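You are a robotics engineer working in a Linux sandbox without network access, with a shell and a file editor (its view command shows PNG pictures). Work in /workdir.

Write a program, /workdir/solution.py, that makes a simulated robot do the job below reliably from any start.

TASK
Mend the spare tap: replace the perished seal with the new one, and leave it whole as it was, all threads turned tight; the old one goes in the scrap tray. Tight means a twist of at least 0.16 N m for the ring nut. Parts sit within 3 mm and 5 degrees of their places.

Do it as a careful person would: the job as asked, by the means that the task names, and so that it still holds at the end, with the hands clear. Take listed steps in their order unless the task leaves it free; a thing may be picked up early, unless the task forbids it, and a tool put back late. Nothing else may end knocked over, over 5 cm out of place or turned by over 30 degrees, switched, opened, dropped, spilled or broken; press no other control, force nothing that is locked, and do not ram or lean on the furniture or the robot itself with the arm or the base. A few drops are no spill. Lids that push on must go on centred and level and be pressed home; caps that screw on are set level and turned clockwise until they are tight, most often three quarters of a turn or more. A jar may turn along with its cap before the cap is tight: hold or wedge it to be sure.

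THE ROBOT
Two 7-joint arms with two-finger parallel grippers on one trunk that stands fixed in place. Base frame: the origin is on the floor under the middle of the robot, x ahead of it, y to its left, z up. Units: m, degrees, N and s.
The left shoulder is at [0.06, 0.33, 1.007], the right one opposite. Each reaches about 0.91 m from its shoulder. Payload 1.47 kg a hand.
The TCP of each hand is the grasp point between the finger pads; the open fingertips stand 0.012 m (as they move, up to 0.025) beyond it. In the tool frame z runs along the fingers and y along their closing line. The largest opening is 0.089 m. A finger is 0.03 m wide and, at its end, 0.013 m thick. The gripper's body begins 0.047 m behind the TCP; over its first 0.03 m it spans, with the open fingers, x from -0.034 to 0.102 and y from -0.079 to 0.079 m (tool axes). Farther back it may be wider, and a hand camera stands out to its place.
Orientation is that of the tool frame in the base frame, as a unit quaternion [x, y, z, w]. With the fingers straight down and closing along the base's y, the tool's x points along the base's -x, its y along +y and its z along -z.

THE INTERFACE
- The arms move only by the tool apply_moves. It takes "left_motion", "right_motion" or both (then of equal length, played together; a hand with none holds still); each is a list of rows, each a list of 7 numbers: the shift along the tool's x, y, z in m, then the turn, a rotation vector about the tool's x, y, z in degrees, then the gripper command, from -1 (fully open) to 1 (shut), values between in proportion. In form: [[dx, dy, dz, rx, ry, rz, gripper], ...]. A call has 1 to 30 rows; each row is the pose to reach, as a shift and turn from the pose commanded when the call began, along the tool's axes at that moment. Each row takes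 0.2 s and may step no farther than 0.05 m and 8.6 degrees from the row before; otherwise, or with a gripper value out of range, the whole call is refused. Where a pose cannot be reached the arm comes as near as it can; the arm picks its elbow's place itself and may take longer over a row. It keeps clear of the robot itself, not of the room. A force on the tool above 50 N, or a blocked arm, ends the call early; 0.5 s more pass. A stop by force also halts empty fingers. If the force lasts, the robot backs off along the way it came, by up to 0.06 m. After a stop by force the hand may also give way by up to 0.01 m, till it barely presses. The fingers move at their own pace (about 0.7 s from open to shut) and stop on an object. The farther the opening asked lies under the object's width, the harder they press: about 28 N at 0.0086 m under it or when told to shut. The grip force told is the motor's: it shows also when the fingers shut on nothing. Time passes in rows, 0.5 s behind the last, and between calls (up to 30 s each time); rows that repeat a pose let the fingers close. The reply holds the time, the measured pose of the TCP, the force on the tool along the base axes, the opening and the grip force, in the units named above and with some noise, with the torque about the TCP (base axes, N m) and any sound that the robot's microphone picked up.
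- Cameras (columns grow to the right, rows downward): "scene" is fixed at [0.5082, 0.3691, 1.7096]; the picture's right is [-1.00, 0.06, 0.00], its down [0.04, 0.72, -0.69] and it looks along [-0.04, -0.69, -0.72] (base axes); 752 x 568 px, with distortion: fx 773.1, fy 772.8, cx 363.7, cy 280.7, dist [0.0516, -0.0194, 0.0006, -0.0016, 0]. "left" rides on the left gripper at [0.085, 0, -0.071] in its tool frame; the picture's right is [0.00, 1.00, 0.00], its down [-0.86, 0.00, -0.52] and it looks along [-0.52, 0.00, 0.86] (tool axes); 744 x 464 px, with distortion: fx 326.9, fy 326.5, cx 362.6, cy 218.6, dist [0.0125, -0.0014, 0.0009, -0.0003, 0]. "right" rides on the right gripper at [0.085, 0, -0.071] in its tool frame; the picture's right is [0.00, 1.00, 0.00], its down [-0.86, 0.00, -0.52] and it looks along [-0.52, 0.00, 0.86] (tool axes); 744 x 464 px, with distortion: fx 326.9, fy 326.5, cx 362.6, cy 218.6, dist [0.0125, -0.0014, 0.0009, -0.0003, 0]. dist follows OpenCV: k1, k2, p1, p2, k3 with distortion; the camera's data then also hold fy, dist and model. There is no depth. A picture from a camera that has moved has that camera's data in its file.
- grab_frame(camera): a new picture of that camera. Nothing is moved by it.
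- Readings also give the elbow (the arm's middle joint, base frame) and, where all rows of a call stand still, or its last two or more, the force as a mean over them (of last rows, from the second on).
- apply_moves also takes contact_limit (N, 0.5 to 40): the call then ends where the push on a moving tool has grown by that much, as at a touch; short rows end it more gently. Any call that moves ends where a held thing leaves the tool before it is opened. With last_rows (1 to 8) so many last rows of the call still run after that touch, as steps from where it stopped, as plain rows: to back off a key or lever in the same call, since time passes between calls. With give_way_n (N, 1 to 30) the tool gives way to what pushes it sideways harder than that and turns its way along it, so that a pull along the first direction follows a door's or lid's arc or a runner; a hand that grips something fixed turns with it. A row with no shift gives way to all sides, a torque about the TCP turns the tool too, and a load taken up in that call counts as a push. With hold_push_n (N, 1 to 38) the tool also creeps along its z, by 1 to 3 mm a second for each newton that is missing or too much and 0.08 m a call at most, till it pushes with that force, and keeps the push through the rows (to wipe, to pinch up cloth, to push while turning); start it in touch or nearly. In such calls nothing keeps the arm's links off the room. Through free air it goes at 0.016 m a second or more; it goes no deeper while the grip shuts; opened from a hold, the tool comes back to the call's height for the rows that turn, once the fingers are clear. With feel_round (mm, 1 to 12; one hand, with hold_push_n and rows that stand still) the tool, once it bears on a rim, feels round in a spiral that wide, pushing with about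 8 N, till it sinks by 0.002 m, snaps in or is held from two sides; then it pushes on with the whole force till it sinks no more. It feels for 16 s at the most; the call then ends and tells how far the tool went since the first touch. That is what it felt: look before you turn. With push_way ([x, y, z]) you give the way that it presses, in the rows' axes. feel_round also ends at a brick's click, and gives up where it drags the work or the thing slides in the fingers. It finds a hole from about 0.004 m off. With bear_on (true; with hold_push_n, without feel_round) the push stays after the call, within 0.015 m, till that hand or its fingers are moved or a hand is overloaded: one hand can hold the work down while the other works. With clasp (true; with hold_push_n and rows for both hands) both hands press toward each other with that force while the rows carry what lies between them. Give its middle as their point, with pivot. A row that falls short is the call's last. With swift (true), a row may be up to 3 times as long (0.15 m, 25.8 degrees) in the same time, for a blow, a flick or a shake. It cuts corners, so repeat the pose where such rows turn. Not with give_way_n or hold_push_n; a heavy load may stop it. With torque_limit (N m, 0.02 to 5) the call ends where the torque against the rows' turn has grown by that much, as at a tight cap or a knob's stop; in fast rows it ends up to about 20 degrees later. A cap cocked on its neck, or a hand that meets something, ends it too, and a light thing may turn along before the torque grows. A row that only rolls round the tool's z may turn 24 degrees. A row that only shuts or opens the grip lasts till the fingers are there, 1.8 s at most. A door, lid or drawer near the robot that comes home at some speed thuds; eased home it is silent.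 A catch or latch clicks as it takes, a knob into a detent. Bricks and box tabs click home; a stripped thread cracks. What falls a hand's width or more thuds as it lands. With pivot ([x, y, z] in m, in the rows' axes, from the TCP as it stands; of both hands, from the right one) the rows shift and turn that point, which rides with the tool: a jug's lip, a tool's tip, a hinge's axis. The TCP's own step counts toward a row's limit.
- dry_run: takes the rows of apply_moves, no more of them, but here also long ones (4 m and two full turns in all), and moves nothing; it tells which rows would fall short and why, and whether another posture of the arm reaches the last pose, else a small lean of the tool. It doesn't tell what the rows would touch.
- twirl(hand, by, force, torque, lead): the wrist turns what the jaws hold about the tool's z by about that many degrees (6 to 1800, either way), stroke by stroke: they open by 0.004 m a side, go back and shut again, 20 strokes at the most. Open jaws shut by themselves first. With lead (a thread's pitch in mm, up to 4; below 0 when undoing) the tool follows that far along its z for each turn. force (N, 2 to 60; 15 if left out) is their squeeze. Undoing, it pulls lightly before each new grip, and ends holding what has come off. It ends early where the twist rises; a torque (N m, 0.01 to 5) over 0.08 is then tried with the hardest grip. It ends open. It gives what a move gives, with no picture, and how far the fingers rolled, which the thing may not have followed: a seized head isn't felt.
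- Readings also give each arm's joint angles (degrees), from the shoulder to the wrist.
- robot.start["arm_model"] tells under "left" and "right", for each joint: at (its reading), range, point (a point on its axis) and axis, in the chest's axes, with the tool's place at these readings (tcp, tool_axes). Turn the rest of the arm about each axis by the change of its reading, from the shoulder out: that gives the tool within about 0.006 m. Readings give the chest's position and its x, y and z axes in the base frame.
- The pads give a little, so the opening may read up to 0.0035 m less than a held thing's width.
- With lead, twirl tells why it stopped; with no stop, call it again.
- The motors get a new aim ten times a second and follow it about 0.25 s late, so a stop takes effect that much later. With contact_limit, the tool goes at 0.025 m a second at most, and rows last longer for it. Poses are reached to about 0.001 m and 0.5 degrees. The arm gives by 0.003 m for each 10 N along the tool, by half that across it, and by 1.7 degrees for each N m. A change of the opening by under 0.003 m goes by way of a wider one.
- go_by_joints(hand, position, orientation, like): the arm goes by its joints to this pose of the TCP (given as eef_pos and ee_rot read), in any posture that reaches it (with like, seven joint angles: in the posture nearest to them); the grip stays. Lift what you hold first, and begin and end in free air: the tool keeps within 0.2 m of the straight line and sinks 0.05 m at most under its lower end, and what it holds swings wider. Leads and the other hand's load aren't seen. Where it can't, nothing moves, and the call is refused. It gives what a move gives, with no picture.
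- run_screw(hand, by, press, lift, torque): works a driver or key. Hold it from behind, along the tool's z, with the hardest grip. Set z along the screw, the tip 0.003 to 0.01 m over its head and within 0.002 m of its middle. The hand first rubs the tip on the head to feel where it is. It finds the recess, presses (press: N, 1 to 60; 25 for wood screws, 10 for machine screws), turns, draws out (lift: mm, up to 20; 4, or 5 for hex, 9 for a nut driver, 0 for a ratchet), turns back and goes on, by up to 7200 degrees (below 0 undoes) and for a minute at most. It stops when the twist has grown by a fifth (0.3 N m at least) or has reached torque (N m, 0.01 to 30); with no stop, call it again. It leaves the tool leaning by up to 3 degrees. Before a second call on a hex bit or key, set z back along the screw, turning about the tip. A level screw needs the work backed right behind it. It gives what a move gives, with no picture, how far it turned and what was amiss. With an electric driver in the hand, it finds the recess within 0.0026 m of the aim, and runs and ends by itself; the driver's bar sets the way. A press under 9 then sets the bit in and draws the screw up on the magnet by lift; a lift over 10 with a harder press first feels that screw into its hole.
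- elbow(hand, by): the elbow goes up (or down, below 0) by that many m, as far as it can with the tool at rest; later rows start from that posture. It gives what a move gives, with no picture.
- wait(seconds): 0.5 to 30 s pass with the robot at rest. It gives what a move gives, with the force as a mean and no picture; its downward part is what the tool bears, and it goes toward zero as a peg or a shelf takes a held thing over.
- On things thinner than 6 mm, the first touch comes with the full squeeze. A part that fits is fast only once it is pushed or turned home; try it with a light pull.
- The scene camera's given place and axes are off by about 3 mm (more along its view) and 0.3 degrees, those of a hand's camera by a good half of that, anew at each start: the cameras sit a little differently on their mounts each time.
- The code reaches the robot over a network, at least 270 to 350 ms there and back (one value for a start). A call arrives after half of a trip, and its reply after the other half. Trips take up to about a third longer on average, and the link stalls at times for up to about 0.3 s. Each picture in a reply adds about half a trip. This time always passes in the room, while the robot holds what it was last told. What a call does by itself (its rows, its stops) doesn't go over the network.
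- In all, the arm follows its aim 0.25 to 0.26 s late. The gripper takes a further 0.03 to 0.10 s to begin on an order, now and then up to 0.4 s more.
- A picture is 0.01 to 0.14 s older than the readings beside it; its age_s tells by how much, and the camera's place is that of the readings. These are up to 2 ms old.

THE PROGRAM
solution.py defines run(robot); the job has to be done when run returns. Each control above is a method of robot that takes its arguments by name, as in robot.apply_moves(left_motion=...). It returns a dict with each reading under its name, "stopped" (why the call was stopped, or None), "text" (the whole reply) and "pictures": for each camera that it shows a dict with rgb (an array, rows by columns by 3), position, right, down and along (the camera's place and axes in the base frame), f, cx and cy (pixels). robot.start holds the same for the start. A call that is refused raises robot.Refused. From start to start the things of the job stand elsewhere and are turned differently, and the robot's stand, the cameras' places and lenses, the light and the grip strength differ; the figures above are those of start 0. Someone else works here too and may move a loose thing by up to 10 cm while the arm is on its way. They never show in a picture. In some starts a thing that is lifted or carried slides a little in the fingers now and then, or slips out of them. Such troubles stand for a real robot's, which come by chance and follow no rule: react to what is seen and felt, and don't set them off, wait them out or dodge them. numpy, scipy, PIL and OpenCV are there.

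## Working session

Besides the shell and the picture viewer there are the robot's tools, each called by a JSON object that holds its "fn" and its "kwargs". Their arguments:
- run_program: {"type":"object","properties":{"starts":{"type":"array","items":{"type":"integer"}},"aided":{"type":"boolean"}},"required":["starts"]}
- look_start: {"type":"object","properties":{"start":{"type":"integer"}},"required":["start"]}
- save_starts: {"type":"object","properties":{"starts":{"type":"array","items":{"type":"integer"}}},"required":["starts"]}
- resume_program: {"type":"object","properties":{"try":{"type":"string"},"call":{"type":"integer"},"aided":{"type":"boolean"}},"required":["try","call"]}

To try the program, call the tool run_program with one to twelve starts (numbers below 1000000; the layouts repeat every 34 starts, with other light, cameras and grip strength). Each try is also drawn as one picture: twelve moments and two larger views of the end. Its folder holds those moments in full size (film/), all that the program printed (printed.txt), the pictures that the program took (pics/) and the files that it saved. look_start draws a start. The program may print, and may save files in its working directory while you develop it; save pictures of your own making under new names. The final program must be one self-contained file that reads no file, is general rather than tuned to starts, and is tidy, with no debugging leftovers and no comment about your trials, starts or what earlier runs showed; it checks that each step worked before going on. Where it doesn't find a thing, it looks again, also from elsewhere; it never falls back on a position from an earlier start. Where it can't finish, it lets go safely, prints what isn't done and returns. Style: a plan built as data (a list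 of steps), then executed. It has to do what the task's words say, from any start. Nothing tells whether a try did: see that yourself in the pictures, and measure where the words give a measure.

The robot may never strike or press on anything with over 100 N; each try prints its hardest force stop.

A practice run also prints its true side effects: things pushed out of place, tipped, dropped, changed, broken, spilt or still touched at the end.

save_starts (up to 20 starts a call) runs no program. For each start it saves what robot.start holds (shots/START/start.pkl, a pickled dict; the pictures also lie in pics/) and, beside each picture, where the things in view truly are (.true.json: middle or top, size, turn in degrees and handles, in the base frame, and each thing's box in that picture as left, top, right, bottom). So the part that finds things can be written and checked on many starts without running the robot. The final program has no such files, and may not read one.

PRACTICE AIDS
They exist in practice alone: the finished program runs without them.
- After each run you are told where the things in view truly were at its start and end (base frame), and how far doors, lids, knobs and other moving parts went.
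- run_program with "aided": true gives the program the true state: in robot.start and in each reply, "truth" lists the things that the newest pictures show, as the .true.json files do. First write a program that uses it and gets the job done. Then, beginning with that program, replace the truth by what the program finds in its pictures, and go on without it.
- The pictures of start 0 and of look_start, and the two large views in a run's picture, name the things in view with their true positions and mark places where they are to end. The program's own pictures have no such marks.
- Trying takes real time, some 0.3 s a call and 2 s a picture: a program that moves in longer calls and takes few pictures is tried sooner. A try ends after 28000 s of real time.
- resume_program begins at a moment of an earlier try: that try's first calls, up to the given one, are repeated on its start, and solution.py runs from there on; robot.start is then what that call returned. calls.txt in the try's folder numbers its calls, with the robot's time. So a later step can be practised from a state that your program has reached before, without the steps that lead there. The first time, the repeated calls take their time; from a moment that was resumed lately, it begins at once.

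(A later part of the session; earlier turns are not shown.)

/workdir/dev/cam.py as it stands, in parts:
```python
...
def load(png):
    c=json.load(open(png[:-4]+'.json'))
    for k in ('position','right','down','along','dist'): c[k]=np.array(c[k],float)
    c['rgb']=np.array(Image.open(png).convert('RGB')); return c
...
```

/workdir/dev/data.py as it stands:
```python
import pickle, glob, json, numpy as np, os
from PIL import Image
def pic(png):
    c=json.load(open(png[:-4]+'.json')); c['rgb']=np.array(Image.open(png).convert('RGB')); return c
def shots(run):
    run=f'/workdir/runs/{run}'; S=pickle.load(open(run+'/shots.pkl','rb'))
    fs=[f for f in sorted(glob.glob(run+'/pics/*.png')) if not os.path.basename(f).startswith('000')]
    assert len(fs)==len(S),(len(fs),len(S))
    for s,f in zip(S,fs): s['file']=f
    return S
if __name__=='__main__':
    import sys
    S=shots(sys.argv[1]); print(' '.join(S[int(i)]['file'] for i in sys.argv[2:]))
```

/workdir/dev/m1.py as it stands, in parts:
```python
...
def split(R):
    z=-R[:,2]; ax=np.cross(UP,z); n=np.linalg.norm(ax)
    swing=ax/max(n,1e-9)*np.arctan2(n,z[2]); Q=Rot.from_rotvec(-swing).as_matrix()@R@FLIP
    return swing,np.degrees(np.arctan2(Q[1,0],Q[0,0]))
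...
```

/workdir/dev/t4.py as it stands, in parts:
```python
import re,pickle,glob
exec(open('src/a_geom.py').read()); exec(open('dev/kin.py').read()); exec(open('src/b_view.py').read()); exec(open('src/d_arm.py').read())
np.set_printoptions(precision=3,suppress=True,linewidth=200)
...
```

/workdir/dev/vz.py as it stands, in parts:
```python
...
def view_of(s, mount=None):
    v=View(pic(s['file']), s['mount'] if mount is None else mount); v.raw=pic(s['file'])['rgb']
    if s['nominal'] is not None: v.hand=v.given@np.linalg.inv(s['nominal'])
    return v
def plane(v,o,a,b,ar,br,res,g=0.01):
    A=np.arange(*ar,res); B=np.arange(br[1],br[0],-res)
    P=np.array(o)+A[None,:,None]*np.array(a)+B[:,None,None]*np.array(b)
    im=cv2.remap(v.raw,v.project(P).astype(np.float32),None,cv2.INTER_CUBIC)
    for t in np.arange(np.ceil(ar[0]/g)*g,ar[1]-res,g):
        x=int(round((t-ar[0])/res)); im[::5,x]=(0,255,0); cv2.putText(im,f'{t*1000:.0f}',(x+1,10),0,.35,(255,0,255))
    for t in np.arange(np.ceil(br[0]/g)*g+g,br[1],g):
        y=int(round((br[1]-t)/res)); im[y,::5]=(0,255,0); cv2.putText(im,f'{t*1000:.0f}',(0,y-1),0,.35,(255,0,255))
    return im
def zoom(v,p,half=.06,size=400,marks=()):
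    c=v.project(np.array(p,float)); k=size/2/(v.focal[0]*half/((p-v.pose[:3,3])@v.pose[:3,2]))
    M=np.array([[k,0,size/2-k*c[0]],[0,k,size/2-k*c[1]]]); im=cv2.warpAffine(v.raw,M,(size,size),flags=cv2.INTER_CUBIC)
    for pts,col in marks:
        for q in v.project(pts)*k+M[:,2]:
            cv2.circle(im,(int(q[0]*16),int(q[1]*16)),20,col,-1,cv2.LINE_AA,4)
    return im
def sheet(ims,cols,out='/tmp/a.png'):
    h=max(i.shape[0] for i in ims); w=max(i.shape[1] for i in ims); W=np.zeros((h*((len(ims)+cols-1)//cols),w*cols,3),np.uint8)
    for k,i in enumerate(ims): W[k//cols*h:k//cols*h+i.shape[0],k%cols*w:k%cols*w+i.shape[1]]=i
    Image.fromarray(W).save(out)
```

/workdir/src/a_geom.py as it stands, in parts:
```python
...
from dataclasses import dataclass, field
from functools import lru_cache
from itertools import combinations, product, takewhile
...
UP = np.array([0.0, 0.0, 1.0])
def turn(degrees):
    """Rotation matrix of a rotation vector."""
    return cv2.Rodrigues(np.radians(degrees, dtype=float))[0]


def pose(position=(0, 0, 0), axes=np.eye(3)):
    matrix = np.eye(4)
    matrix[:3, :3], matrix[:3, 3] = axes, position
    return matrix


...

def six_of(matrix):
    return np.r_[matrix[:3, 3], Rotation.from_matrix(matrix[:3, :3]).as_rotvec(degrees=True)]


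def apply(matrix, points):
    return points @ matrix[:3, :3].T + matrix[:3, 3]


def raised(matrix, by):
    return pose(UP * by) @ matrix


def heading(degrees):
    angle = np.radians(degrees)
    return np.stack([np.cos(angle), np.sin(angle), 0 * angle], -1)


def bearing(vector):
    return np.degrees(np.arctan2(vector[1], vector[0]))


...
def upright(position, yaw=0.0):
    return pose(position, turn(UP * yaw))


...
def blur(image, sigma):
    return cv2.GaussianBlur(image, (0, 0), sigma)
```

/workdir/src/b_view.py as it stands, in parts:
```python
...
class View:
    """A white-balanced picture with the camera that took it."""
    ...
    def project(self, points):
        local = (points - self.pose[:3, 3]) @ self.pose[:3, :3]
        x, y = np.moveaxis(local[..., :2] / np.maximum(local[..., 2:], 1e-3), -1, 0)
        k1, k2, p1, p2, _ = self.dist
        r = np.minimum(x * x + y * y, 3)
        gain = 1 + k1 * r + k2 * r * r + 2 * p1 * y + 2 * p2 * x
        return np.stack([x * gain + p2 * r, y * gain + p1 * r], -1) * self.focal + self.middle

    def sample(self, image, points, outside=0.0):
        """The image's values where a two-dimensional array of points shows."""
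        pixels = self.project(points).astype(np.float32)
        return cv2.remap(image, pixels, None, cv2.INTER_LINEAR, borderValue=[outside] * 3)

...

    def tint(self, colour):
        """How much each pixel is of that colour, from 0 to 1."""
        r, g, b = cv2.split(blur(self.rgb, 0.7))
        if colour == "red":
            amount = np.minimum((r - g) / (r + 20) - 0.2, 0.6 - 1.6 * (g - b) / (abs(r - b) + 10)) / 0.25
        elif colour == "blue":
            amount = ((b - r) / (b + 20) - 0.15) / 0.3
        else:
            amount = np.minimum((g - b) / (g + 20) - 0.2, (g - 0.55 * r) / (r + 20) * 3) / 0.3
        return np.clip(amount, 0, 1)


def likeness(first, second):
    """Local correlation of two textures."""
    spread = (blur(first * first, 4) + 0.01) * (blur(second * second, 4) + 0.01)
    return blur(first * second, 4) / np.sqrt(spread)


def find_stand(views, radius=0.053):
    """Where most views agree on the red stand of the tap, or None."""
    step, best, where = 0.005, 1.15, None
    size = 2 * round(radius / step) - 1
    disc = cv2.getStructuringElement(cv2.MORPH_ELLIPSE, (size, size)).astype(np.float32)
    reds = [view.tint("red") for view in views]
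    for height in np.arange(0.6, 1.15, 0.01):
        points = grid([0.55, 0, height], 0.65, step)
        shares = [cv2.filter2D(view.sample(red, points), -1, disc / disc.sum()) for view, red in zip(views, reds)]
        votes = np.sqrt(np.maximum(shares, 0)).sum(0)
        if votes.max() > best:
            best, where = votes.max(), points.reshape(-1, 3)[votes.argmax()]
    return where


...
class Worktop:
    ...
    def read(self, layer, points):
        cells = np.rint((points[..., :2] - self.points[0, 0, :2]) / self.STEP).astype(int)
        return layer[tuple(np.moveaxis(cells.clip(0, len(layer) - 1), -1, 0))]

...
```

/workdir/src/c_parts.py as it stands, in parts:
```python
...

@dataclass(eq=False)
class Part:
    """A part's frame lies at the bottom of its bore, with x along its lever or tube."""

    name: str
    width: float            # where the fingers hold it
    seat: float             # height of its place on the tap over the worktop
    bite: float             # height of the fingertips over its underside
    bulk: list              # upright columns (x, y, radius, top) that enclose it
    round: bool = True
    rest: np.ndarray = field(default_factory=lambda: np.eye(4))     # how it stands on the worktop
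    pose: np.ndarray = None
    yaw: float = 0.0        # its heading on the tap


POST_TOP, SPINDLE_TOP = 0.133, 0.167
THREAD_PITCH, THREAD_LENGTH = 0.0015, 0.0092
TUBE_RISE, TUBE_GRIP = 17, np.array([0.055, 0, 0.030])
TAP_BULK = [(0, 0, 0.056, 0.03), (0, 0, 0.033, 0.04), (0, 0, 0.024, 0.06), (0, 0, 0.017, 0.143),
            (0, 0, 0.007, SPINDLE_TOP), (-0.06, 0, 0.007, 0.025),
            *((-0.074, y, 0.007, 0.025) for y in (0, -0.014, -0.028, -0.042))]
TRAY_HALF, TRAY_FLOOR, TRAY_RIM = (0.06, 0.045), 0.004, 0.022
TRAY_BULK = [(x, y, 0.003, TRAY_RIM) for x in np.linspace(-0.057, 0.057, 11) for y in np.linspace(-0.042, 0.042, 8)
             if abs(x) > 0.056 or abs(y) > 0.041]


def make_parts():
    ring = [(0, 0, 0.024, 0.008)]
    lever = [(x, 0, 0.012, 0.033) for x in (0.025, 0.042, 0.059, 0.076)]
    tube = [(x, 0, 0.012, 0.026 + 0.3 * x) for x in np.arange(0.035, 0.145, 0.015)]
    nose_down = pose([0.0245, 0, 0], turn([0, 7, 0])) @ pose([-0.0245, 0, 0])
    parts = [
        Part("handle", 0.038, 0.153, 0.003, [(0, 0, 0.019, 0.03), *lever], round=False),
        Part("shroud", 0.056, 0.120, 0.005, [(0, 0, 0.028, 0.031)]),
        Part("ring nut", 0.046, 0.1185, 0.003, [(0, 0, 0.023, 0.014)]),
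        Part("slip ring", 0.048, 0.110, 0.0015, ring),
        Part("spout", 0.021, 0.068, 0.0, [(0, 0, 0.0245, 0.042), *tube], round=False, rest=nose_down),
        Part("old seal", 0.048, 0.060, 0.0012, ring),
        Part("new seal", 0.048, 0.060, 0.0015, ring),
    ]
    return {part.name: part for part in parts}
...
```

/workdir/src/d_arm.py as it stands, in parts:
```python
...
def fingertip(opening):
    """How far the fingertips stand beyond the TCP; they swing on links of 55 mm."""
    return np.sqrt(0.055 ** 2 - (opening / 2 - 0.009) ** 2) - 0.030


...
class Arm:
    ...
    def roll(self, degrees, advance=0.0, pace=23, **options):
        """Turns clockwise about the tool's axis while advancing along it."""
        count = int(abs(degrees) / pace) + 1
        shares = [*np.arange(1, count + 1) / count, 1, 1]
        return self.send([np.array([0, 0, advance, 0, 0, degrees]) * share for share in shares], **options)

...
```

View /tmp/a.png

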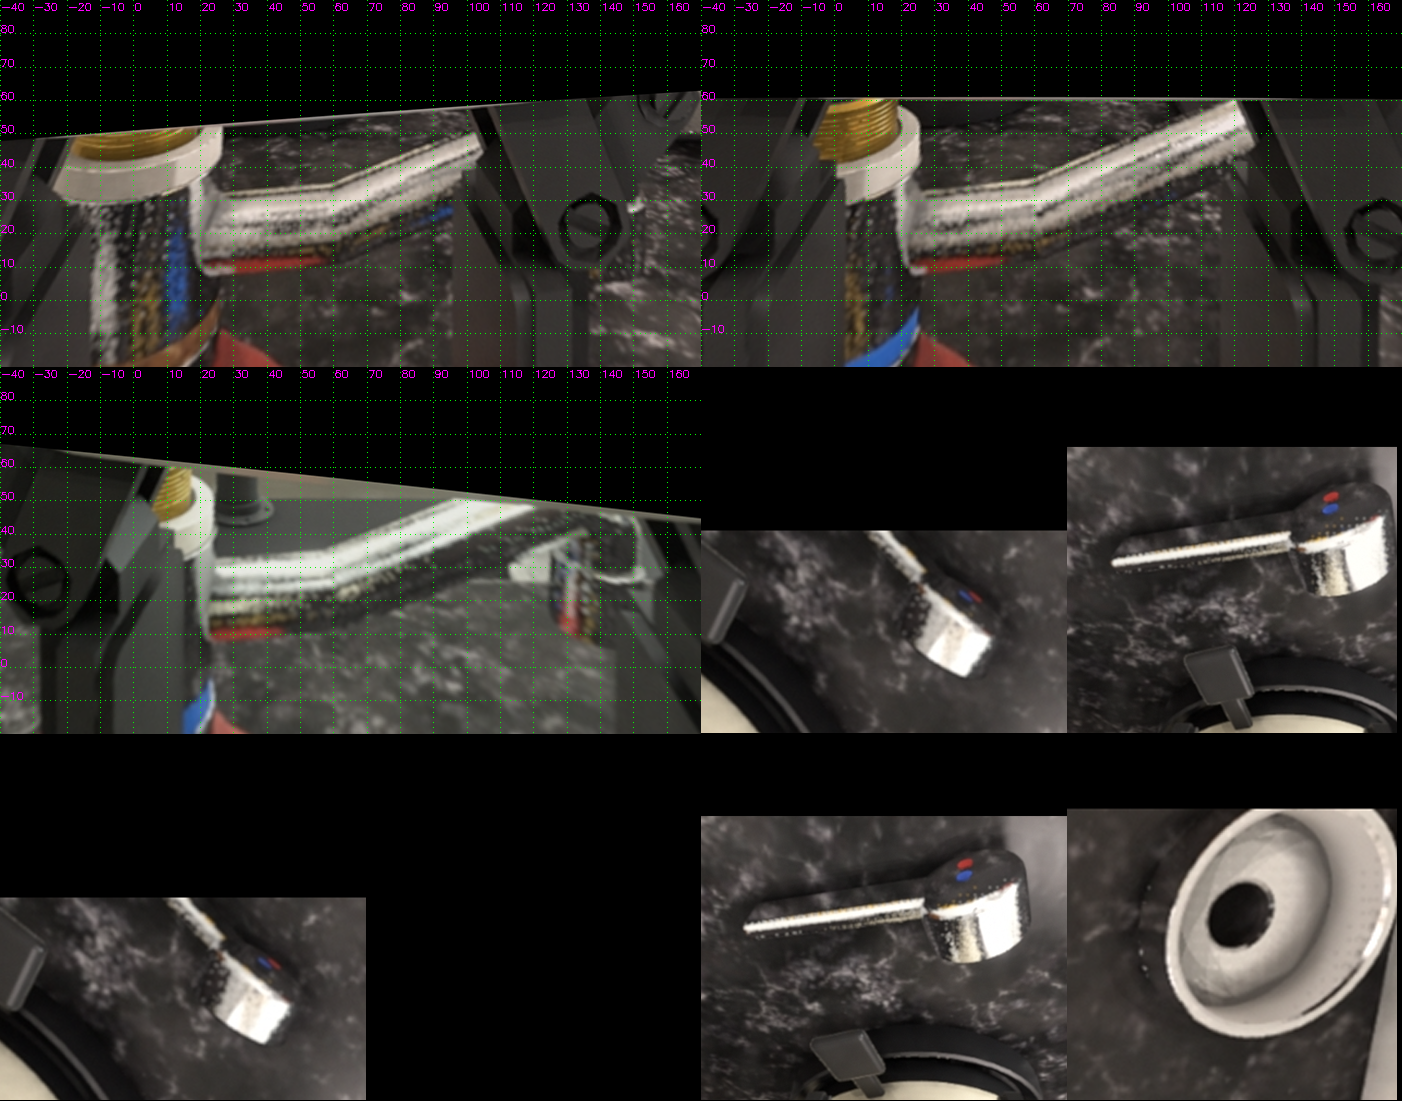

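```bash
cd /workdir; python3 - <<'E'
import re
s=open('src/a_geom.py').read()
s=s.replace("from functools import lru_cache","from functools import cached_property, lru_cache")
s=s.replace('''def six_of(matrix):''','''def nudges(sixes, frame):
    """Movements of the base frame for many shifts and turns, given about a frame's origin along its axes."""
    moves = np.tile(np.eye(4), (len(sixes), 1, 1))
    moves[:, :3, :3], moves[:, :3, 3] = Rotation.from_rotvec(sixes[:, 3:], degrees=True).as_matrix(), sixes[:, :3]
    return frame @ moves @ np.linalg.inv(frame)


def six_of(matrix):''')
s=s.replace('''def raised(''','''def unit(vectors):
    return vectors / (np.linalg.norm(vectors, axis=-1, keepdims=True) + 1e-12)


def raised(''')
open('src/a_geom.py','w').write(s)
s=open('src/b_view.py').read()
old=s[s.index("    def tint(self"):s.index("def likeness")]
new='''    @cached_property
    def tints(self):
        """How much each pixel is of each colour, from 0 to 1."""
        r, g, b = cv2.split(blur(self.rgb, 0.7))
        warmth = (r - b) / (r + 20)
        amounts = {
            "red": np.minimum((r - g) / (r + 20) - 0.2, 0.6 - 1.6 * (g - b) / (abs(r - b) + 10)) / 0.25,
            "blue": ((b - r) / (b + 20) - 0.15) / 0.3,
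            "yellow": np.minimum((g - b) / (g + 20) - 0.2, (g - 0.55 * r) / (r + 20) * 3) / 0.3,
            "brass": np.minimum((g - b) / (g + 20) - 0.03, g / 200 - 0.2) / 0.15,
            "brown": np.minimum(warmth - 0.1, 0.8 - g / (r + 1)) / 0.1,
            "white": np.minimum((g - 85) / 50, 2.5 - 10 * abs(warmth)),
        }
        amounts["chrome"] = amounts["white"]
        return {colour: np.clip(amount, 0, 1) for colour, amount in amounts.items()}

    @cached_property
    def edges(self):
        """Edges as vectors at twice their angle, so that both senses agree; sharp first, then ever wider."""
        soft = np.sqrt(blur(self.rgb, 0.7) + 10)
        slopes = ((cv2.Sobel(soft, -1, 1, 0) + 1j * cv2.Sobel(soft, -1, 0, 1)) ** 2).mean(2)
        slopes /= cv2.dilate(abs(slopes), np.ones((3, 3))) + 2.0
        sharp = np.dstack([slopes.real, slopes.imag]).astype(np.float32)
        return [blur(sharp, sigma) * np.hypot(1, sigma / 0.9) for sigma in (0.4, 1.2, 2.5)]


'''
s=s.replace(old,new).replace('view.tint("red")','view.tints["red"]')
open('src/b_view.py','w').write(s)
E
cat > src/bb_shape.py <<'E'
# ---------------------------------------------------------------- shapes and how they show in pictures

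def lathe(*profile, sides=36):
    """Rows of corners of a turned body, from its profile (radius, height) in mm."""
    round_about = heading(np.linspace(0, 360, sides, endpoint=False))
    return np.array([max(radius, 0.1) * round_about + UP * height for radius, height in profile]) / 1000


def block(low, high):
    """Rows of corners of a box between two corners in mm."""
    square = np.array([[1, -1, 0], [1, 1, 0], [-1, 1, 0], [-1, -1, 0]])
    rows = np.array([square * size + UP * level for size, level in ((0.01, -1), (1, -1), (1, 1), (0.01, 1))])
    return (np.add(high, low) + rows * np.subtract(high, low)) / 2000


def pipe(radius, start, end):
    """Rows of corners of a round bar between two points in mm."""
    way = np.subtract(end, start)
    axes = Rotation.align_vectors(way, UP)[0].as_matrix()
    length = np.linalg.norm(way)
    return apply(pose(np.divide(start, 1000), axes), lathe((0, 0), (radius, 0), (radius, length), (0, length), sides=20))


class Shape:
    """A surface of four-cornered faces, made from bodies (colour, rows of corners)."""

    def __init__(self, *bodies):
        faces, colours, ends, pairs = [], [], [], []
        for colour, rows in bodies:
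            beside, above = np.roll(rows, -1, 1), np.roll(rows, -1, 0)
            index = len(colours) + np.arange(rows[..., 0].size).reshape(rows.shape[:2])
            faces += [*np.stack([rows, beside, np.roll(beside, -1, 0), above], 2).reshape(-1, 4, 3)]
            colours += [*np.repeat(np.broadcast_to(colour, len(rows)), rows.shape[1])]
            for axis, other in enumerate((beside, above)):
                ends += [*np.stack([rows, other], 2).reshape(-1, 2, 3)]
                pairs += [*np.stack([index, np.roll(index, 1, axis)], 2).reshape(-1, 2)]
        self.faces, self.colours, ends = np.array(faces), np.array(colours), np.array(ends)
        spans = np.cross(self.faces[:, 2] - self.faces[:, 0], self.faces[:, 3] - self.faces[:, 1])
        self.normals = unit(spans)
        counts = np.ceil(np.linalg.norm(ends[:, 1] - ends[:, 0], axis=1) / 0.0045 - 0.1).astype(int)
        shares = np.concatenate([(np.arange(count) + 0.5) / count for count in counts])[:, None]
        starts, ways = np.repeat(ends[:, 0], counts, 0), np.repeat(ends[:, 1] - ends[:, 0], counts, 0)
        self.marks, self.strokes = starts + shares * ways, ways / np.repeat(counts, counts)[:, None]
        self.pairs = np.repeat(pairs, counts, 0)
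        dice, areas = np.random.default_rng(0), np.linalg.norm(spans, axis=1)
        self.spotted = dice.choice(len(areas), 300, p=areas / areas.sum())
        self.spots = np.einsum("nk,nki->ni", dice.dirichlet([1.5] * 4, 300), self.faces[self.spotted])
        self.middle = self.spots.mean(0)


def hidden(view, points, things):
    """Which points lie outside the picture or behind a face of the things (shape, pose)."""
    pixels = view.project(points)
    gone = ((pixels < 2) | (pixels > np.array(view.shade.shape[::-1]) - 3)).any(1)
    for shape, where in things:
        faces, normals = apply(where, shape.faces), shape.normals @ where[:3, :3].T
        corners, levels = view.project(faces), (faces[:, 0] * normals).sum(1)
        near = ((corners.max(1) > pixels.min(0)) & (corners.min(1) < pixels.max(0))).all(1)
        near &= normals @ view.pose[:3, 3] > levels
        corners = corners[near]
        covered = points @ normals[near].T < levels[near] - 0.0006
        for start, end in zip(corners.transpose(1, 0, 2), np.roll(corners, -1, 1).transpose(1, 0, 2)):
            outward = (end - start) @ [[0, 1], [-1, 0]]
            covered &= pixels @ outward.T <= (start * outward).sum(1)
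        gone |= covered.any(1)
    return gone


class Outline:
    """The edges and colours that a shape at a pose should show in one view."""

    def __init__(self, view, shape, where, others):
        self.view = view
        normals = shape.normals @ where[:3, :3].T
        sight = unit(view.pose[:3, 3] - apply(where, shape.faces.mean(1)))
        facing = (normals * sight).sum(1)
        # Chrome is bright only where it mirrors the ceiling rather than the dark worktop.
        mirrored = np.clip((2 * facing * normals[:, 2] - sight[:, 2]) / 0.3, 0.15, 1)
        light = np.where(shape.colours == "chrome", mirrored, 1) * (facing > 0)
        one, other = shape.pairs.T
        crease = (normals[one] * normals[other]).sum(1) < 0.85
        contrast = np.maximum(abs(light[one] - light[other]), 0.5 * crease * np.minimum(light[one], light[other]))
        shown = np.flatnonzero(contrast > 0.07)
        lit = np.flatnonzero((light * (facing > 0.2))[shape.spotted] > 0.7)
        marks, spots = apply(where, shape.marks[shown]), apply(where, shape.spots[lit])
        points, count = np.r_[marks, spots], len(marks)
        own = ~hidden(view, points, [(shape, where)], False)
        seen = own & ~hidden(view, points, others, True)
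        along = (view.project(marks + shape.strokes[shown] @ where[:3, :3].T) - view.project(marks)) @ [1, 1j]
        weights, across = contrast[shown] * abs(along), -(along / (abs(along) + 1e-9)) ** 2
        self.whole, self.part = weights[own[:count]].sum(), weights[seen[:count]].sum()
        self.marks = marks[seen[:count]]
        self.wanted = (np.c_[across.real, across.imag] * weights[:, None])[seen[:count]]
        colours = shape.colours[shape.spotted[lit]]
        self.spots = {colour: spots[seen[count:] & (colours == colour)] for colour in set(colours[seen[count:]])}

    def match(self, moves, width):
        """For each movement, the length of outline that lies on edges, and the share of the colours that show."""
        def at(image, points):
            return self.view.sample(image, points @ moves[:, :3, :3].transpose(0, 2, 1) + moves[:, None, :3, 3])

        if len(self.marks) < 5:
            return np.zeros((2, len(moves)))
        edges = np.einsum("nki,ki->n", at(self.view.edges[width], self.marks), self.wanted)
        colours = sum(at(self.view.tints[colour], spots).sum(1) for colour, spots in self.spots.items())
        return np.array([edges, 0 * edges + colours * self.part / max(sum(map(len, self.spots.values())), 1)])
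E
python3 - <<'E'
s=open('/workdir/src/bb_shape.py').read()
s=s.replace('''def hidden(view, points, things):
    """Which points lie outside the picture or behind a face of the things (shape, pose)."""
    pixels = view.project(points)
    gone = ((pixels < 2) | (pixels > np.array(view.shade.shape[::-1]) - 3)).any(1)
''','''def hidden(view, points, things):
    """Which points lie behind a face of the things (shape, pose)."""
    pixels = view.project(points)
    gone = np.zeros(len(points), bool)
''').replace('''        own = ~hidden(view, points, [(shape, where)], False)
        seen = own & ~hidden(view, points, others, True)
''','''        own = ~hidden(view, points, [(shape, where)])
        seen = own & view.shows(points) & ~hidden(view, points, others)
''')
s+='''

@dataclass
class Sighting:
    """How well a shape at a pose agrees with the pictures, each from 0 to about 1."""

    pose: np.ndarray
    edges: float
    colour: float
    visible: float

    @property
    def merit(self):
        return (self.edges + 0.4 * self.colour) * min(1.0, 1.6 * self.visible)


def agreement(outlines, moves, width):
    """The agreement of edges and of colours for each movement."""
    total = sum(outline.part for outline in outlines) + 1e-9
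    return np.concatenate([sum(outline.match(batch, width) for outline in outlines)
                           for batch in np.array_split(moves, len(moves) // 2000 + 1)], 1) / total


def fit(views, shape, where, spread, others, axes=np.eye(3)):
    """Settles a shape on the pictures' edges; spread is the doubt about its shifts and turns along the axes."""
    dice, spread = np.random.default_rng(0), np.array(spread, float)
    frame = pose(apply(where, shape.middle), axes)
    mean, scatter, found = np.zeros(6), np.eye(6), where
    for width, rounds in (2, 3), (1, 3), (0, 7):
        outlines = [Outline(view, shape, found, others(view)) for view in views]
        undo = where @ np.linalg.inv(found)
        for _ in range(rounds):
            tries = dice.multivariate_normal(mean, scatter, 25 * np.count_nonzero(spread) ** 2 // 2 + 30)
            edges, colour = agreement(outlines, nudges(tries * spread, frame) @ undo, width)
            best = tries[np.argsort(edges + 0.1 * colour - 0.004 * (tries ** 2).sum(1))[-len(tries) // 7:]]
            scatter = 0.1 * scatter + 0.9 * (best - mean).T @ (best - mean) / len(best)
            mean = best.mean(0)
        found = nudges(mean[None] * spread, frame)[0] @ where
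    outlines = [Outline(view, shape, found, others(view)) for view in views]
    visible = max(outline.part / (outline.whole + 1e-9) for outline in outlines)
    return Sighting(found, *agreement(outlines, np.eye(4)[None], 0)[:, 0], visible)
'''
open('/workdir/src/bb_shape.py','w').write(s)
s=open('/workdir/src/b_view.py').read()
s=s.replace('''    def sample(self''','''    def shows(self, points):
        pixels = self.project(points)
        return ((pixels > 2) & (pixels < np.array(self.shade.shape[::-1]) - 3)).all(-1)

    def sample(self''')
open('/workdir/src/b_view.py','w').write(s)
E
ls src; cat src/*.py | grep -n "^class\|^def fit" | head -20
cat > dev/shp.py <<'E'
exec(open('/workdir/dev/vz.py').read())
P0=dict(
 seal=dict(ri=18,ro=24,h=8,z0=0), slip=dict(ri=18,ro=24,h=8,z0=0), old=dict(ri=18,ro=24,h=8,z0=0), nut=dict(ri=17.5,ro=23,h=14,z0=0),
 shroud=dict(ro=28,h1=25,r2=21,h=31,rh=8),
 handle=dict(ro=19,h1=22,r2=14,h2=28,h3=30,x0=12,x1=87,w=9,z0=20,z1=26,rise=5,dx=-4,dy=5.5,dr=2.7,dz=30.5),
 spout=dict(ri=18,ro=24.5,h=42,r=10.5,z0=20,x1=61,z1=23.5,x2=140,z2=55,zn=15,rn=11.5),
 tap=dict(r0=56,h0=4,r1=53,h1=10,r2=45,h2=22,r3=33,h3=26,h4=40,r5=24,rp=17,rc=14,hp=133,hc=143,hs=167,s=5),
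 tray=dict(a=60,b=45,c=8,h=22,w=3,fl=4))
def ring(c,p): return Shape((c,lathe((p['ri'],p['z0']),(p['ro'],p['z0']),(p['ro'],p['h']),(p['ri'],p['h']))))
def build(n,p):
    g=type('P',(),p)
    if n in('seal','slip','old','nut'): return ring(dict(seal='blue',slip='white',old='brown',nut='brass')[n],p)
    if n=='shroud': return Shape((['white','chrome','chrome','chrome','white','white','white'],lathe((25.5,0),(g.ro,0),(g.ro,g.h1),(g.r2,g.h),(g.rh,g.h),(g.rh,28),(25.5,22))))
    if n=='handle':
        lever=apply(pose([g.x0/1000,0,0],turn([0,-g.rise,0])),block((0,-g.w,g.z0),(g.x1-g.x0,g.w,g.z1)))
        dot=lathe((0,g.dz-2),(g.dr,g.dz-2),(g.dr,g.dz),(0,g.dz),sides=12)
        return Shape(('chrome',lathe((0,0),(g.ro,0),(g.ro,g.h1),(g.r2,g.h2),(0,g.h3))),('chrome',lever),('blue',dot+[g.dx/1e3,g.dy/1e3,0]),('red',dot+[g.dx/1e3,-g.dy/1e3,0]))
    if n=='spout':
        return Shape(('chrome',lathe((g.ri,0),(g.ro,0),(g.ro,g.h),(g.ri,g.h))),('chrome',pipe(g.r,(22,0,g.z0),(g.x1+2,0,g.z1))),('chrome',pipe(g.r,(g.x1-2,0,g.z1-.8),(g.x2,0,g.z2))),('chrome',pipe(g.rn,(g.x2,0,g.zn),(g.x2,0,g.z2+6))))
    if n=='tap':
        return Shape(('red',lathe((0,0),(g.r1,g.h0),(g.r1,g.h1),(g.r2,g.h2),(g.r3,g.h3),(g.r3,g.h4),(0,g.h4))),('chrome',lathe((0,40),(g.r5,40),(g.r5,60),(0,60))),
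          ('brass',lathe((0,60),(g.rp,60),(g.rp,g.hp),(0,g.hp))),('blue',lathe((0,g.hp),(g.rc,g.hp),(g.rc,g.hc),(0,g.hc))),('white',block((-g.s,-g.s,g.hc),(g.s,g.s,g.hs))))
    if n=='tray':
        def loop(inset,z):
            a=np.arange(0,91,30); return np.concatenate([heading(a+90*k)*max(g.c-inset,.1)+[sx*(g.a-g.c),sy*(g.b-g.c),z] for k,(sx,sy) in enumerate(((1,1),(-1,1),(-1,-1),(1,-1)))])
        return Shape(('yellow',np.array([loop(0,0)*[.01,.01,1],loop(0,0),loop(0,g.h),loop(g.w,g.h),loop(g.w,g.fl),loop(g.w,g.fl)*[.01,.01,1]])/1000))
NAME={'new seal':'seal','slip ring':'slip','old seal':'old','ring nut':'nut','shroud':'shroud','handle':'handle','spout':'spout'}
def show(v,shape,where,others=(),half=.05,size=400):
    o=Outline(v,shape,where,list(others)); w=np.linalg.norm(o.wanted,axis=1)
    return zoom(v,apply(where,shape.middle),half,size,[(o.marks,(0,255,0))])
E
python3 - <<'E'
exec(open('/workdir/dev/shp.py').read())
import time
S=shots('016_start44'); ims=[]
for i in (6,7,9,10,11,14,15,20,24,25,28,32):
    s=S[i]; v=view_of(s); k,n,P=s['label']; sh=build(NAME[n],P0[NAME[n]]); t=time.time()
    f=fit([v],sh,P,[.002,.002,.002,2,2,2],lambda v:[])
    print(i,k,n,six_of(np.linalg.inv(P)@f.pose)*[1e3,1e3,1e3,1,1,1],round(f.edges,2),round(f.colour,2),round(f.visible,2),round(time.time()-t,2))
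    ims.append(show(v,sh,P,half={'handle':.06,'spout':.1}.get(n,.04),size=480))
sheet(ims,4)
E
```

```text
a_geom.py
b_view.py
bb_shape.py
c_parts.py
d_arm.py
f_job.py
13:class Setback(Exception):
112:class View:
239:class Worktop:
298:class Shape:
343:class Outline:
384:class Sighting:
404:def fit(views, shape, where, spread, others, axes=np.eye(3)):
425:class Part:
526:class Arm:
722:class Job:
6 locate handle [ 1.7842 -1.5104 -7.8622  0.3058 -0.1285  0.8338] 0.48 0.9 1.0 0.43
7 held handle [-1.1683 -0.7227 -1.5461 -0.2047  3.2972  0.208 ] 0.44 0.77 1.0 0.53
9 locate handle [-1.9435 -0.0274 -0.1447  1.2557  3.592  -0.3616] 0.45 0.94 1.0 0.47
10 locate shroud [-1.092  -0.0771  1.837   0.4913  2.8734 -1.395 ] 0.36 0.93 1.0 0.41
11 held shroud [-0.7107 -1.1292  0.2381 -1.6313  0.2723 -2.9287] 0.37 0.81 1.0 0.42
14 locate ring nut [-0.7429 -0.3005 -0.6308  0.3655  1.6421  3.2821] 0.4 0.55 1.0 0.49
15 held ring nut [ 0.6236  2.0631 -1.4152  2.0022 -1.7885 -0.987 ] 0.51 0.9 1.0 0.43
20 held slip ring [-1.278  -1.7041 -0.6714 -2.5347  1.1102 -0.9678] 0.61 0.59 1.0 0.43
24 held spout [ 1.2556  1.6799  1.1022 -0.265   0.6078 -0.2576] 0.55 0.85 0.89 0.58
25 locate spout [ 1.6939  0.4726  0.5157 -2.0602  0.1333 -2.6198] 0.59 0.82 1.0 0.53
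28 held old seal [-1.3034 -0.4685 -1.0245 -0.0447 -1.4401  3.2536] 0.62 0.63 1.0 0.4
32 held new seal [-1.018  -1.1258 -1.2191 -2.1804  1.7779 -0.6486] 0.58 0.98 1.0 0.48
```

View /tmp/a.png

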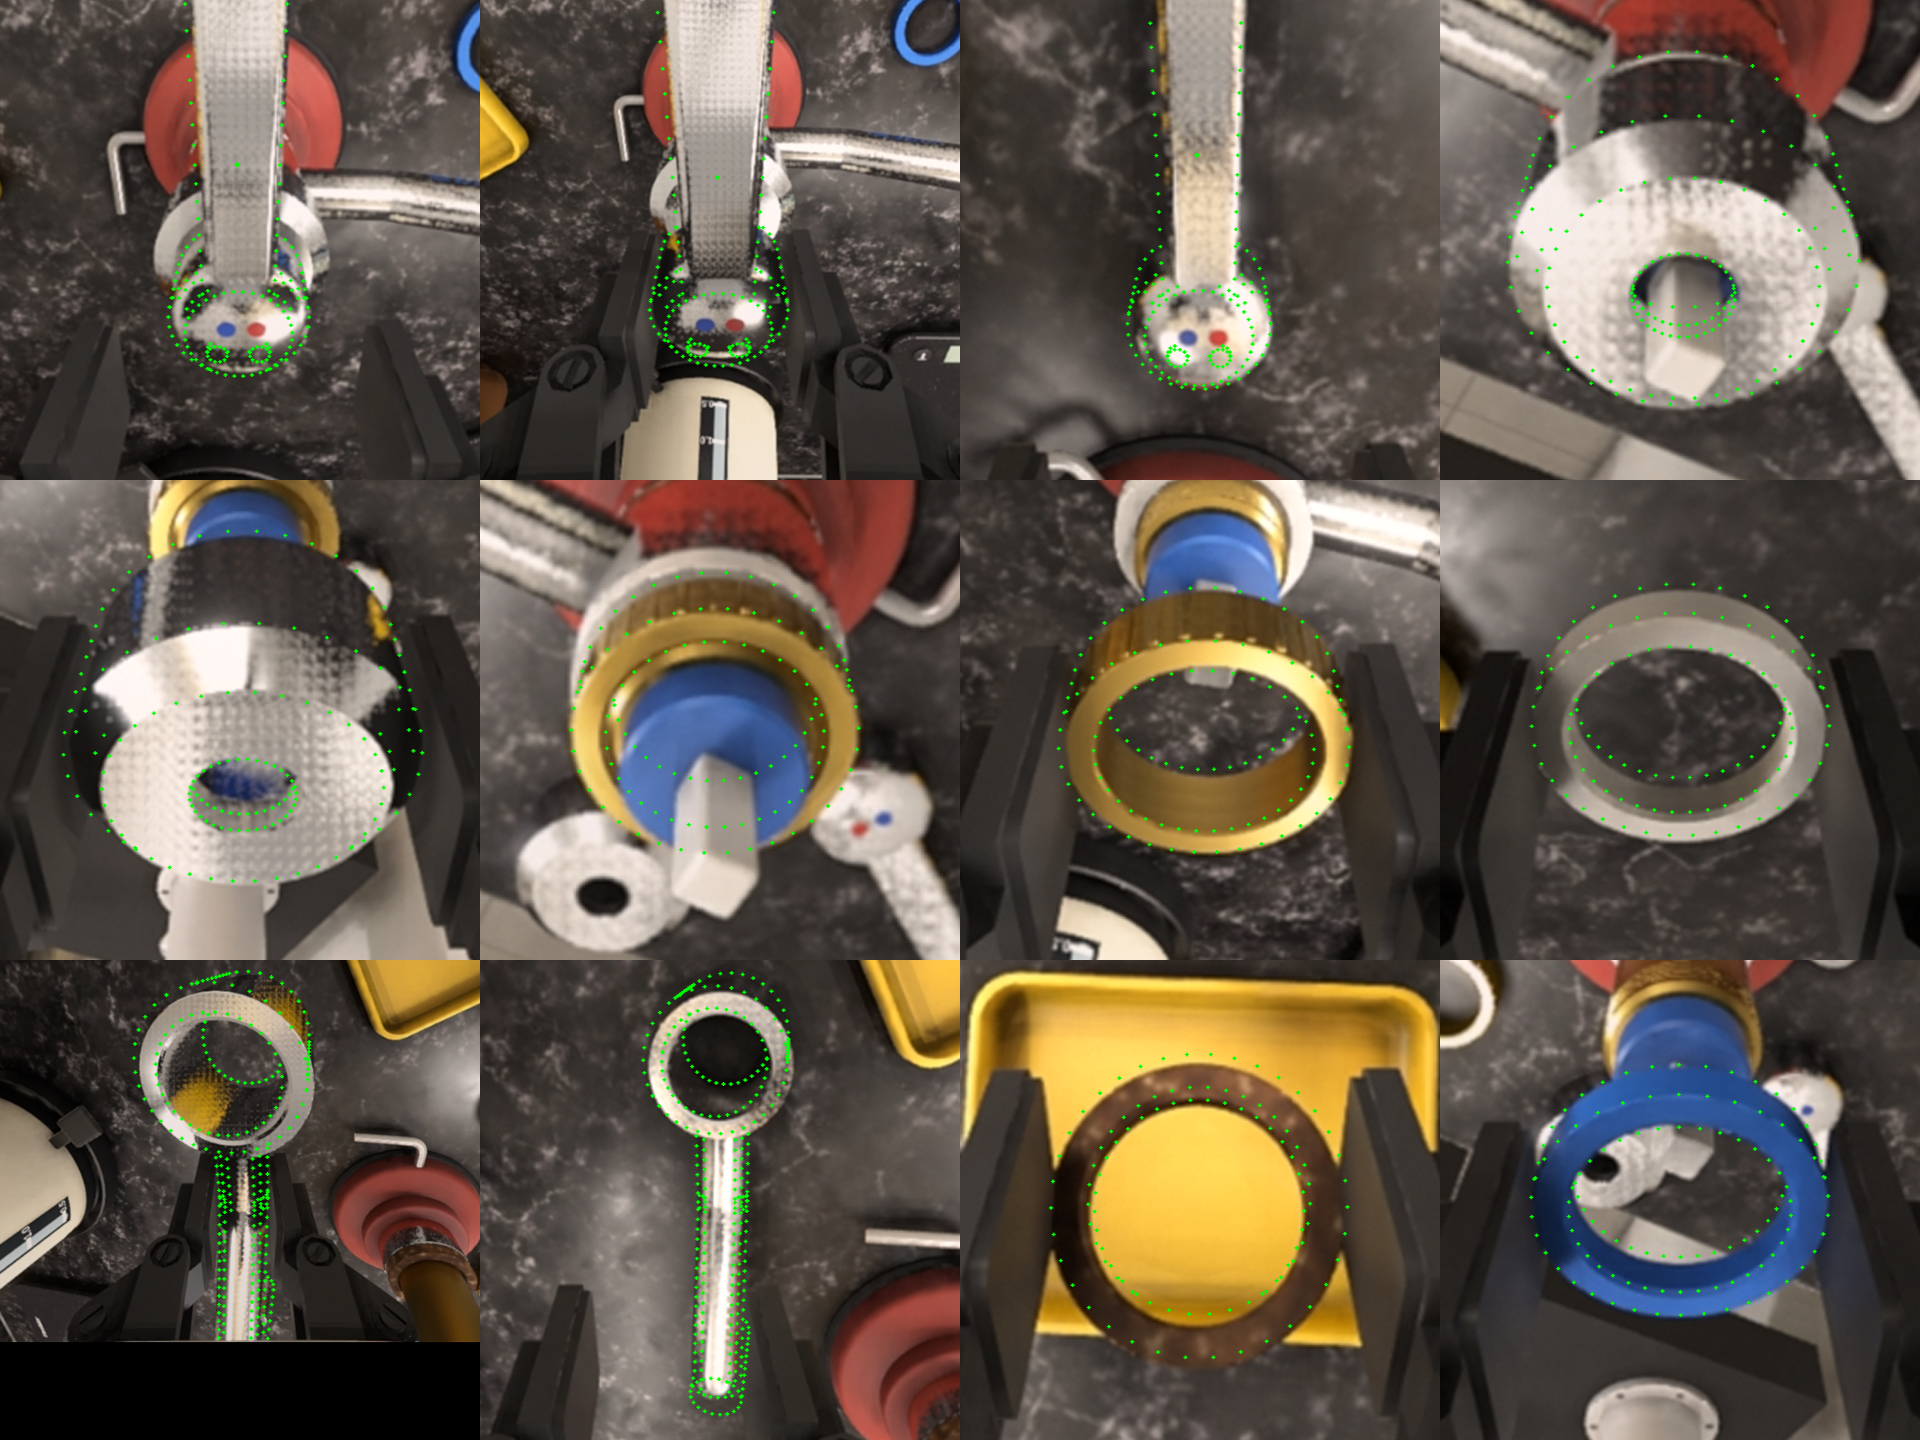

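```bash
cd /workdir; cat >> dev/shp.py <<'E'
TRUE = {'handle': 'tap handle', 'shroud': 'tap shroud', 'ring nut': 'ring nut', 'slip ring': 'slip ring', 'spout': 'swivel spout', 'old seal': 'perished seal', 'new seal': 'new seal'}
@lru_cache
def fingers(op):
    g=op*500; t=fingertip(op)*1000
    bs=[((-15,g,-18),(15,g+13,t)),((-17,g,-50),(17,g+30,-18))]
    return Shape(*[('black',block(lo,hi)) for lo,hi in bs],*[('black',block((lo[0],-hi[1],lo[2]),(hi[0],-lo[1],hi[2]))) for lo,hi in bs])
def timeline(run):
    """shots with view, opening and the poses of all parts from the truth"""
    S=shots(run); m=S[6]['mount']; tap=S[6]['tap']; parts=make_parts(); ops={}; op=.089
    for l in open(f'/workdir/runs/{run}/log.txt'):
        w=l.split()
        if ' op ' in l: op=float(w[w.index('op')+1])
        elif len(w)>1 and w[1]=='pic': ops[int(w[0])]=op
    sy=bearing(tap[:3,0]); t0=S[6]['truth']; y0={'spout':sy-t0['swivel spout']['yaw'],'handle':sy+90-t0['tap handle']['yaw']}
    now={n:upright(tap[:3,3]+UP*p.seat,sy+90*(n=='handle')) for n,p in parts.items() if n!='new seal'}; kind={n:'seat' for n in now}; tray=None
    for s in S:
        s['view']=view_of(dict(s,nominal=S[6]['nominal']),m); s['op']=ops[s['call']]; s['tap']=tap
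        if 'scrap' in s['truth']: tray=upright(np.r_[s['truth']['scrap']['top'][:2],.9],s['truth']['scrap']['yaw'])
        for n,p in parts.items():
            t=s['truth'].get(TRUE[n])
            if s['label'][:2]==['held',n]: now[n]=s['label'][2]; kind[n]='held'; continue
            if kind.get(n)=='held' and not t: now[n]=s['label'][2]; kind[n]='unsure'
            if not t: continue
            c=np.array(t['centre']); off=np.array({'handle':[.034,0,.017],'spout':[.0635,0,.032]}.get(n,[0,0,p.bulk[0][3]/2]))
            P=upright(0,0 if p.round else t['yaw']+y0[n])@(p.rest if c[2]<.95 else np.eye(4)); P[:3,3]=c-P[:3,:3]@off
            kind[n]='table' if c[2]<.95 else 'seat' if np.linalg.norm(P[:3,3]-tap[:3,3]-UP*p.seat)<.003 else 'post'
            if 15<t['tilt']<165: kind[n]='tipped'
            if kind[n]=='seat': P[:3,3]=tap[:3,3]+UP*p.seat
            now[n]=P
        s['poses']=dict(now); s['kind']=dict(kind); s['tray']=tray
    return S
def others_of(s,SH,but):
    o=[(SH[NAME[n]],P) for n,P in s['poses'].items() if n!=but]+[(fingers(round(s['op'],3)),s['view'].hand)]
    if but!='tap': o.append((SH['tap'],s['tap']))
    return o
E
cat > dev/calshape.py <<'E'
exec(open('/workdir/dev/shp.py').read())
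import json,os
PF='/workdir/dev/params.json'
if os.path.exists(PF): P0.update(json.load(open(PF)))
else: P0['handle'].update(dx=2,dy=4,dr=2.4)
SH={n:build(n,p) for n,p in P0.items()}
runs=[timeline(r) for r in sys.argv[1].split(',')]
def groups_for(name):
    G={}
    for k,S in enumerate(runs):
        for i,s in enumerate(S):
            if name=='tap': key,P=(k,'seat'),s['tap']
            elif name=='tray':
                if s['tray'] is None: continue
                key,P=(k,'table'),s['tray']
            else:
                kind=s['kind'].get(name)
                if kind not in('seat','table','held'): continue
                P=s['poses'][name]; key=(k,kind,*(np.round(P[:2,3],2) if kind=='table' else [i] if kind=='held' else [i>30]))
            n=NAME.get(name,name); o=others_of(s,SH,name); O=Outline(s['view'],SH[n],P,o)
            if O.part>.35*O.whole: G.setdefault(key,[P,[]])[1].append((O.part,s['view'],o))
    return [[key[1],P,sorted(L,key=lambda x:-x[0])[:(12 if name in('tap','tray') else 5)]] for key,(P,L) in G.items()]
for name in sys.argv[2].split(','):
    n=NAME.get(name,name); G=groups_for(name); p=P0[n]; print(name,[(g[0],len(g[2])) for g in G])
    def total(p,w):
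        sh=build(n,p); return np.mean([agreement([Outline(v,sh,P,o) for _,v,o in L],np.eye(4)[None],w)[0,0]*(1 if k!='held' else .4) for k,P,L in G])
    for w,step in (1,1.),(0,.5),(0,.25):
        sh=build(n,p)
        for g in G:
            k,P,L=g; om={id(v):o for _,v,o in L}; yaw=1.5*(name in('handle','spout','tray'))
            sp={'seat':[0,0,0,0,0,0],'table':[.001,.001,0,0,0,yaw],'held':[.001,.001,.001,1,1,yaw]}[k]
            if k=='seat' and name in('handle','spout'): sp=[.0002,.0002,0,.3,.3,1]
            if any(sp): g[1]=fit([v for _,v,_ in L],sh,P,sp,lambda v:om[id(v)]).pose
        best=total(p,w)
        for key in p:
            if len(sys.argv)>3 and key not in sys.argv[3].split(','): continue
            for d in step,-step:
                moved=False
                for _ in range(5):
                    q=dict(p); q[key]+=d; t=total(q,w)
                    if t>best+2e-4: p,best,moved=q,t,True
                    else: break
                if moved: break
        print(w,round(best,3),p,flush=True)
    P0[n]=p; SH[n]=build(n,p); old=json.load(open(PF)) if os.path.exists(PF) else dict(P0); old[n]=p; json.dump(old,open(PF,'w'))
E
(timeout 560 python3 dev/calshape.py 016_start44,016_start35 "new seal,slip ring,old seal,ring nut,shroud" > /tmp/c1.txt 2>&1 &) ; timeout 560 python3 dev/calshape.py 016_start44,016_start35 "handle" > /tmp/c2.txt 2>&1; cat /tmp/c1.txt /tmp/c2.txt
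```

```text
new seal [('table', 5), ('held', 1), ('held', 1), ('seat', 4), ('table', 5), ('held', 1), ('held', 1), ('seat', 1)]
1 0.578 {'ri': 18, 'ro': 24, 'h': 8, 'z0': 1.0}
0 0.459 {'ri': 18, 'ro': 24, 'h': 8, 'z0': 1.0}
0 0.47 {'ri': 18, 'ro': 24.25, 'h': 7.75, 'z0': 1.25}
```

```bash
cd /workdir; pkill -f calshape; python3 - <<'E'
s=open('dev/vz.py').read()
s=s.replace('''def plane(''','''class Lazy(View):
    def __init__(s,shot,mount,nominal):
        c=json.load(open(shot['file'][:-4]+'.json')); s.file=shot['file']; s.mount=mount
        s.given=pose(c['position'],np.transpose([c['right'],c['down'],c['along']])); s.pose=s.given@mount
        s.focal=np.array([c['f'],c['fy']]); s.middle=np.array([c['cx'],c['cy']]); s.dist=c['dist']; s.hand=s.given@np.linalg.inv(nominal)
        s.shade=np.broadcast_to(0,(464,744))
    @property
    def raw(s): return pic(s.file)['rgb']
    @property
    def rgb(s): return View(pic(s.file)).rgb
    def drop(s): s.__dict__.pop('edges',None); s.__dict__.pop('tints',None)
def plane(''')
open('dev/vz.py','w').write(s)
s=open('dev/shp.py').read()
s=s.replace("view_of(dict(s,nominal=S[6]['nominal']),m)","Lazy(s,m,S[6]['nominal'])")
open('dev/shp.py','w').write(s)
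s=open('dev/calshape.py').read()
s+="    [s['view'].drop() for S in runs for s in S]\n"
s=s.replace("P0[n]=p; SH[n]","P0[n]=p; SH[n]")
open('dev/calshape.py','w').write(s)
E
rm -f dev/params.json; export OMP_NUM_THREADS=1 OPENBLAS_NUM_THREADS=1; (timeout 570 python3 dev/calshape.py 016_start44,016_start35 "new seal,slip ring,old seal,ring nut,shroud" > /tmp/c1.txt 2>&1 &) ; time timeout 570 python3 dev/calshape.py 016_start44,016_start35 "handle" > /tmp/c2.txt 2>&1; cat /tmp/c1.txt /tmp/c2.txt | cut -c1-330
```

```text
new seal [('table', 5), ('held', 1), ('held', 1), ('seat', 4), ('table', 5), ('held', 1), ('held', 1), ('seat', 1)]
1 0.578 {'ri': 18, 'ro': 24, 'h': 8, 'z0': 1.0}
0 0.459 {'ri': 18, 'ro': 24, 'h': 8, 'z0': 1.0}
0 0.47 {'ri': 18, 'ro': 24.25, 'h': 7.75, 'z0': 1.25}
slip ring [('seat', 5), ('held', 1), ('held', 1), ('table', 5), ('held', 1), ('held', 1), ('seat', 5), ('seat', 4), ('held', 1), ('held', 1), ('table', 5), ('held', 1), ('held', 1), ('seat', 5)]
1 0.467 {'ri': 18, 'ro': 24, 'h': 8, 'z0': 0}
0 0.388 {'ri': 18, 'ro': 24, 'h': 8, 'z0': 0.5}
0 0.392 {'ri': 18, 'ro': 24, 'h': 8, 'z0': 0.5}
old seal [('seat', 4), ('held', 1), ('held', 1), ('table', 5), ('seat', 1), ('held', 1), ('held', 1), ('table', 5)]
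1 0.451 {'ri': 18, 'ro': 24, 'h': 8, 'z0': 0}
0 0.371 {'ri': 18, 'ro': 24, 'h': 7.5, 'z0': 1.0}
0 0.375 {'ri': 18, 'ro': 24, 'h': 7.5, 'z0': 0.75}
handle [('seat', 5), ('held', 1), ('held', 1), ('table', 5), ('held', 1), ('held', 1), ('seat', 1), ('seat', 5), ('held', 1), ('held', 1), ('table', 5), ('held', 1), ('held', 1), ('seat', 1)]
1 0.343 {'ro': 18.0, 'h1': 22, 'r2': 15.0, 'h2': 28, 'h3': 31.0, 'x0': 12, 'x1': 87, 'w': 9, 'z0': 24.0, 'z1': 24.0, 'rise': 5, 'dx': 2, 'dy': 4, 'dr': 2.4, 'dz': 28.5}
0 0.297 {'ro': 18.0, 'h1': 22, 'r2': 15.0, 'h2': 28, 'h3': 31.0, 'x0': 12, 'x1': 87, 'w': 9, 'z0': 24.0, 'z1': 24.0, 'rise': 5, 'dx': 2, 'dy': 4, 'dr': 2.4, 'dz': 28.5}
0 0.301 {'ro': 18.0, 'h1': 22, 'r2': 15.0, 'h2': 28, 'h3': 31.0, 'x0': 12, 'x1': 87, 'w': 9, 'z0': 24.0, 'z1': 24.0, 'rise': 5, 'dx': 2, 'dy': 4, 'dr': 2.4, 'dz': 28.5}
real	1m49.227s
user	1m41.780s
sys	0m2.327s
```

```bash
cd /workdir; cat /tmp/c1.txt | tail -8 | cut -c1-200; rm -f /tmp/a.png; python3 - <<'E'
exec(open('/workdir/dev/shp.py').read())
ims=[]; c=[]
for r in '016_start44','016_start35':
    for i,s in enumerate(timeline(r)):
        if s['kind']['handle'] in('seat','table'):
            P=s['poses']['handle']; v=s['view']; e=apply(np.linalg.inv(P),v.pose[:3,3])-[.03,0,.02]; d=np.linalg.norm(e)
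            SH={n:build(n,p) for n,p in P0.items()} if not c else SH
            O=Outline(v,SH['handle'],P,others_of(s,SH,'handle'))
            if O.part>.9*O.whole: c.append((r,i,e/d,d,v,P))
side=sorted(c,key=lambda x:-abs(x[2][1])/x[3]**.5)[:3]; top=sorted(c,key=lambda x:-x[2][2]**3/x[3])[:3]
for r,i,e,d,v,P in side: print(r,i,e,d); ims.append(plane(v,P[:3,3],P[:3,0],P[:3,2],(-.03,.1),(-.02,.05),.0002))
for r,i,e,d,v,P in top: print(r,i,e,d); ims.append(plane(v,P[:3,3]+UP*.029,P[:3,0],P[:3,1],(-.03,.1),(-.03,.03),.0002))
S=shots('014_start58'); s=S[-1]; v=view_of(s); print(v.pose[:3,3]); 
for s in S[-2:]: ims.append(plane(view_of(s),[.719,.39,.92],heading(78),heading(168),(-.065,.065),(-.035,.035),.0002))
sheet(ims,3)
E
```

```text
0 0.388 {'ri': 18, 'ro': 24, 'h': 8, 'z0': 0.5}
0 0.392 {'ri': 18, 'ro': 24, 'h': 8, 'z0': 0.5}
old seal [('seat', 4), ('held', 1), ('held', 1), ('table', 5), ('seat', 1), ('held', 1), ('held', 1), ('table', 5)]
1 0.451 {'ri': 18, 'ro': 24, 'h': 8, 'z0': 0}
0 0.371 {'ri': 18, 'ro': 24, 'h': 7.5, 'z0': 1.0}
0 0.375 {'ri': 18, 'ro': 24, 'h': 7.5, 'z0': 0.75}
ring nut [('seat', 3), ('held', 1), ('held', 1), ('table', 5), ('held', 1), ('held', 1), ('seat', 2), ('seat', 2), ('held', 1), ('held', 1), ('table', 5), ('held', 1), ('held', 1), ('seat', 2)]
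1 0.454 {'ri': 18.5, 'ro': 23, 'h': 14, 'z0': 0}
016_start44 3 [-0.2384  0.5291  0.8144] 0.170433032014787
016_start35 3 [-0.2608  0.516   0.8159] 0.17268473631688075
016_start44 17 [-0.4209 -0.654   0.6286] 0.2780857921669686
016_start35 6 [ 0.4256 -0.0117  0.9048] 0.12709530122100807
016_start35 55 [ 0.4414 -0.0165  0.8972] 0.12551696802854784
016_start44 6 [ 0.4404 -0.0128  0.8977] 0.12675667643423627
[0.6704 0.3337 1.0411]
```

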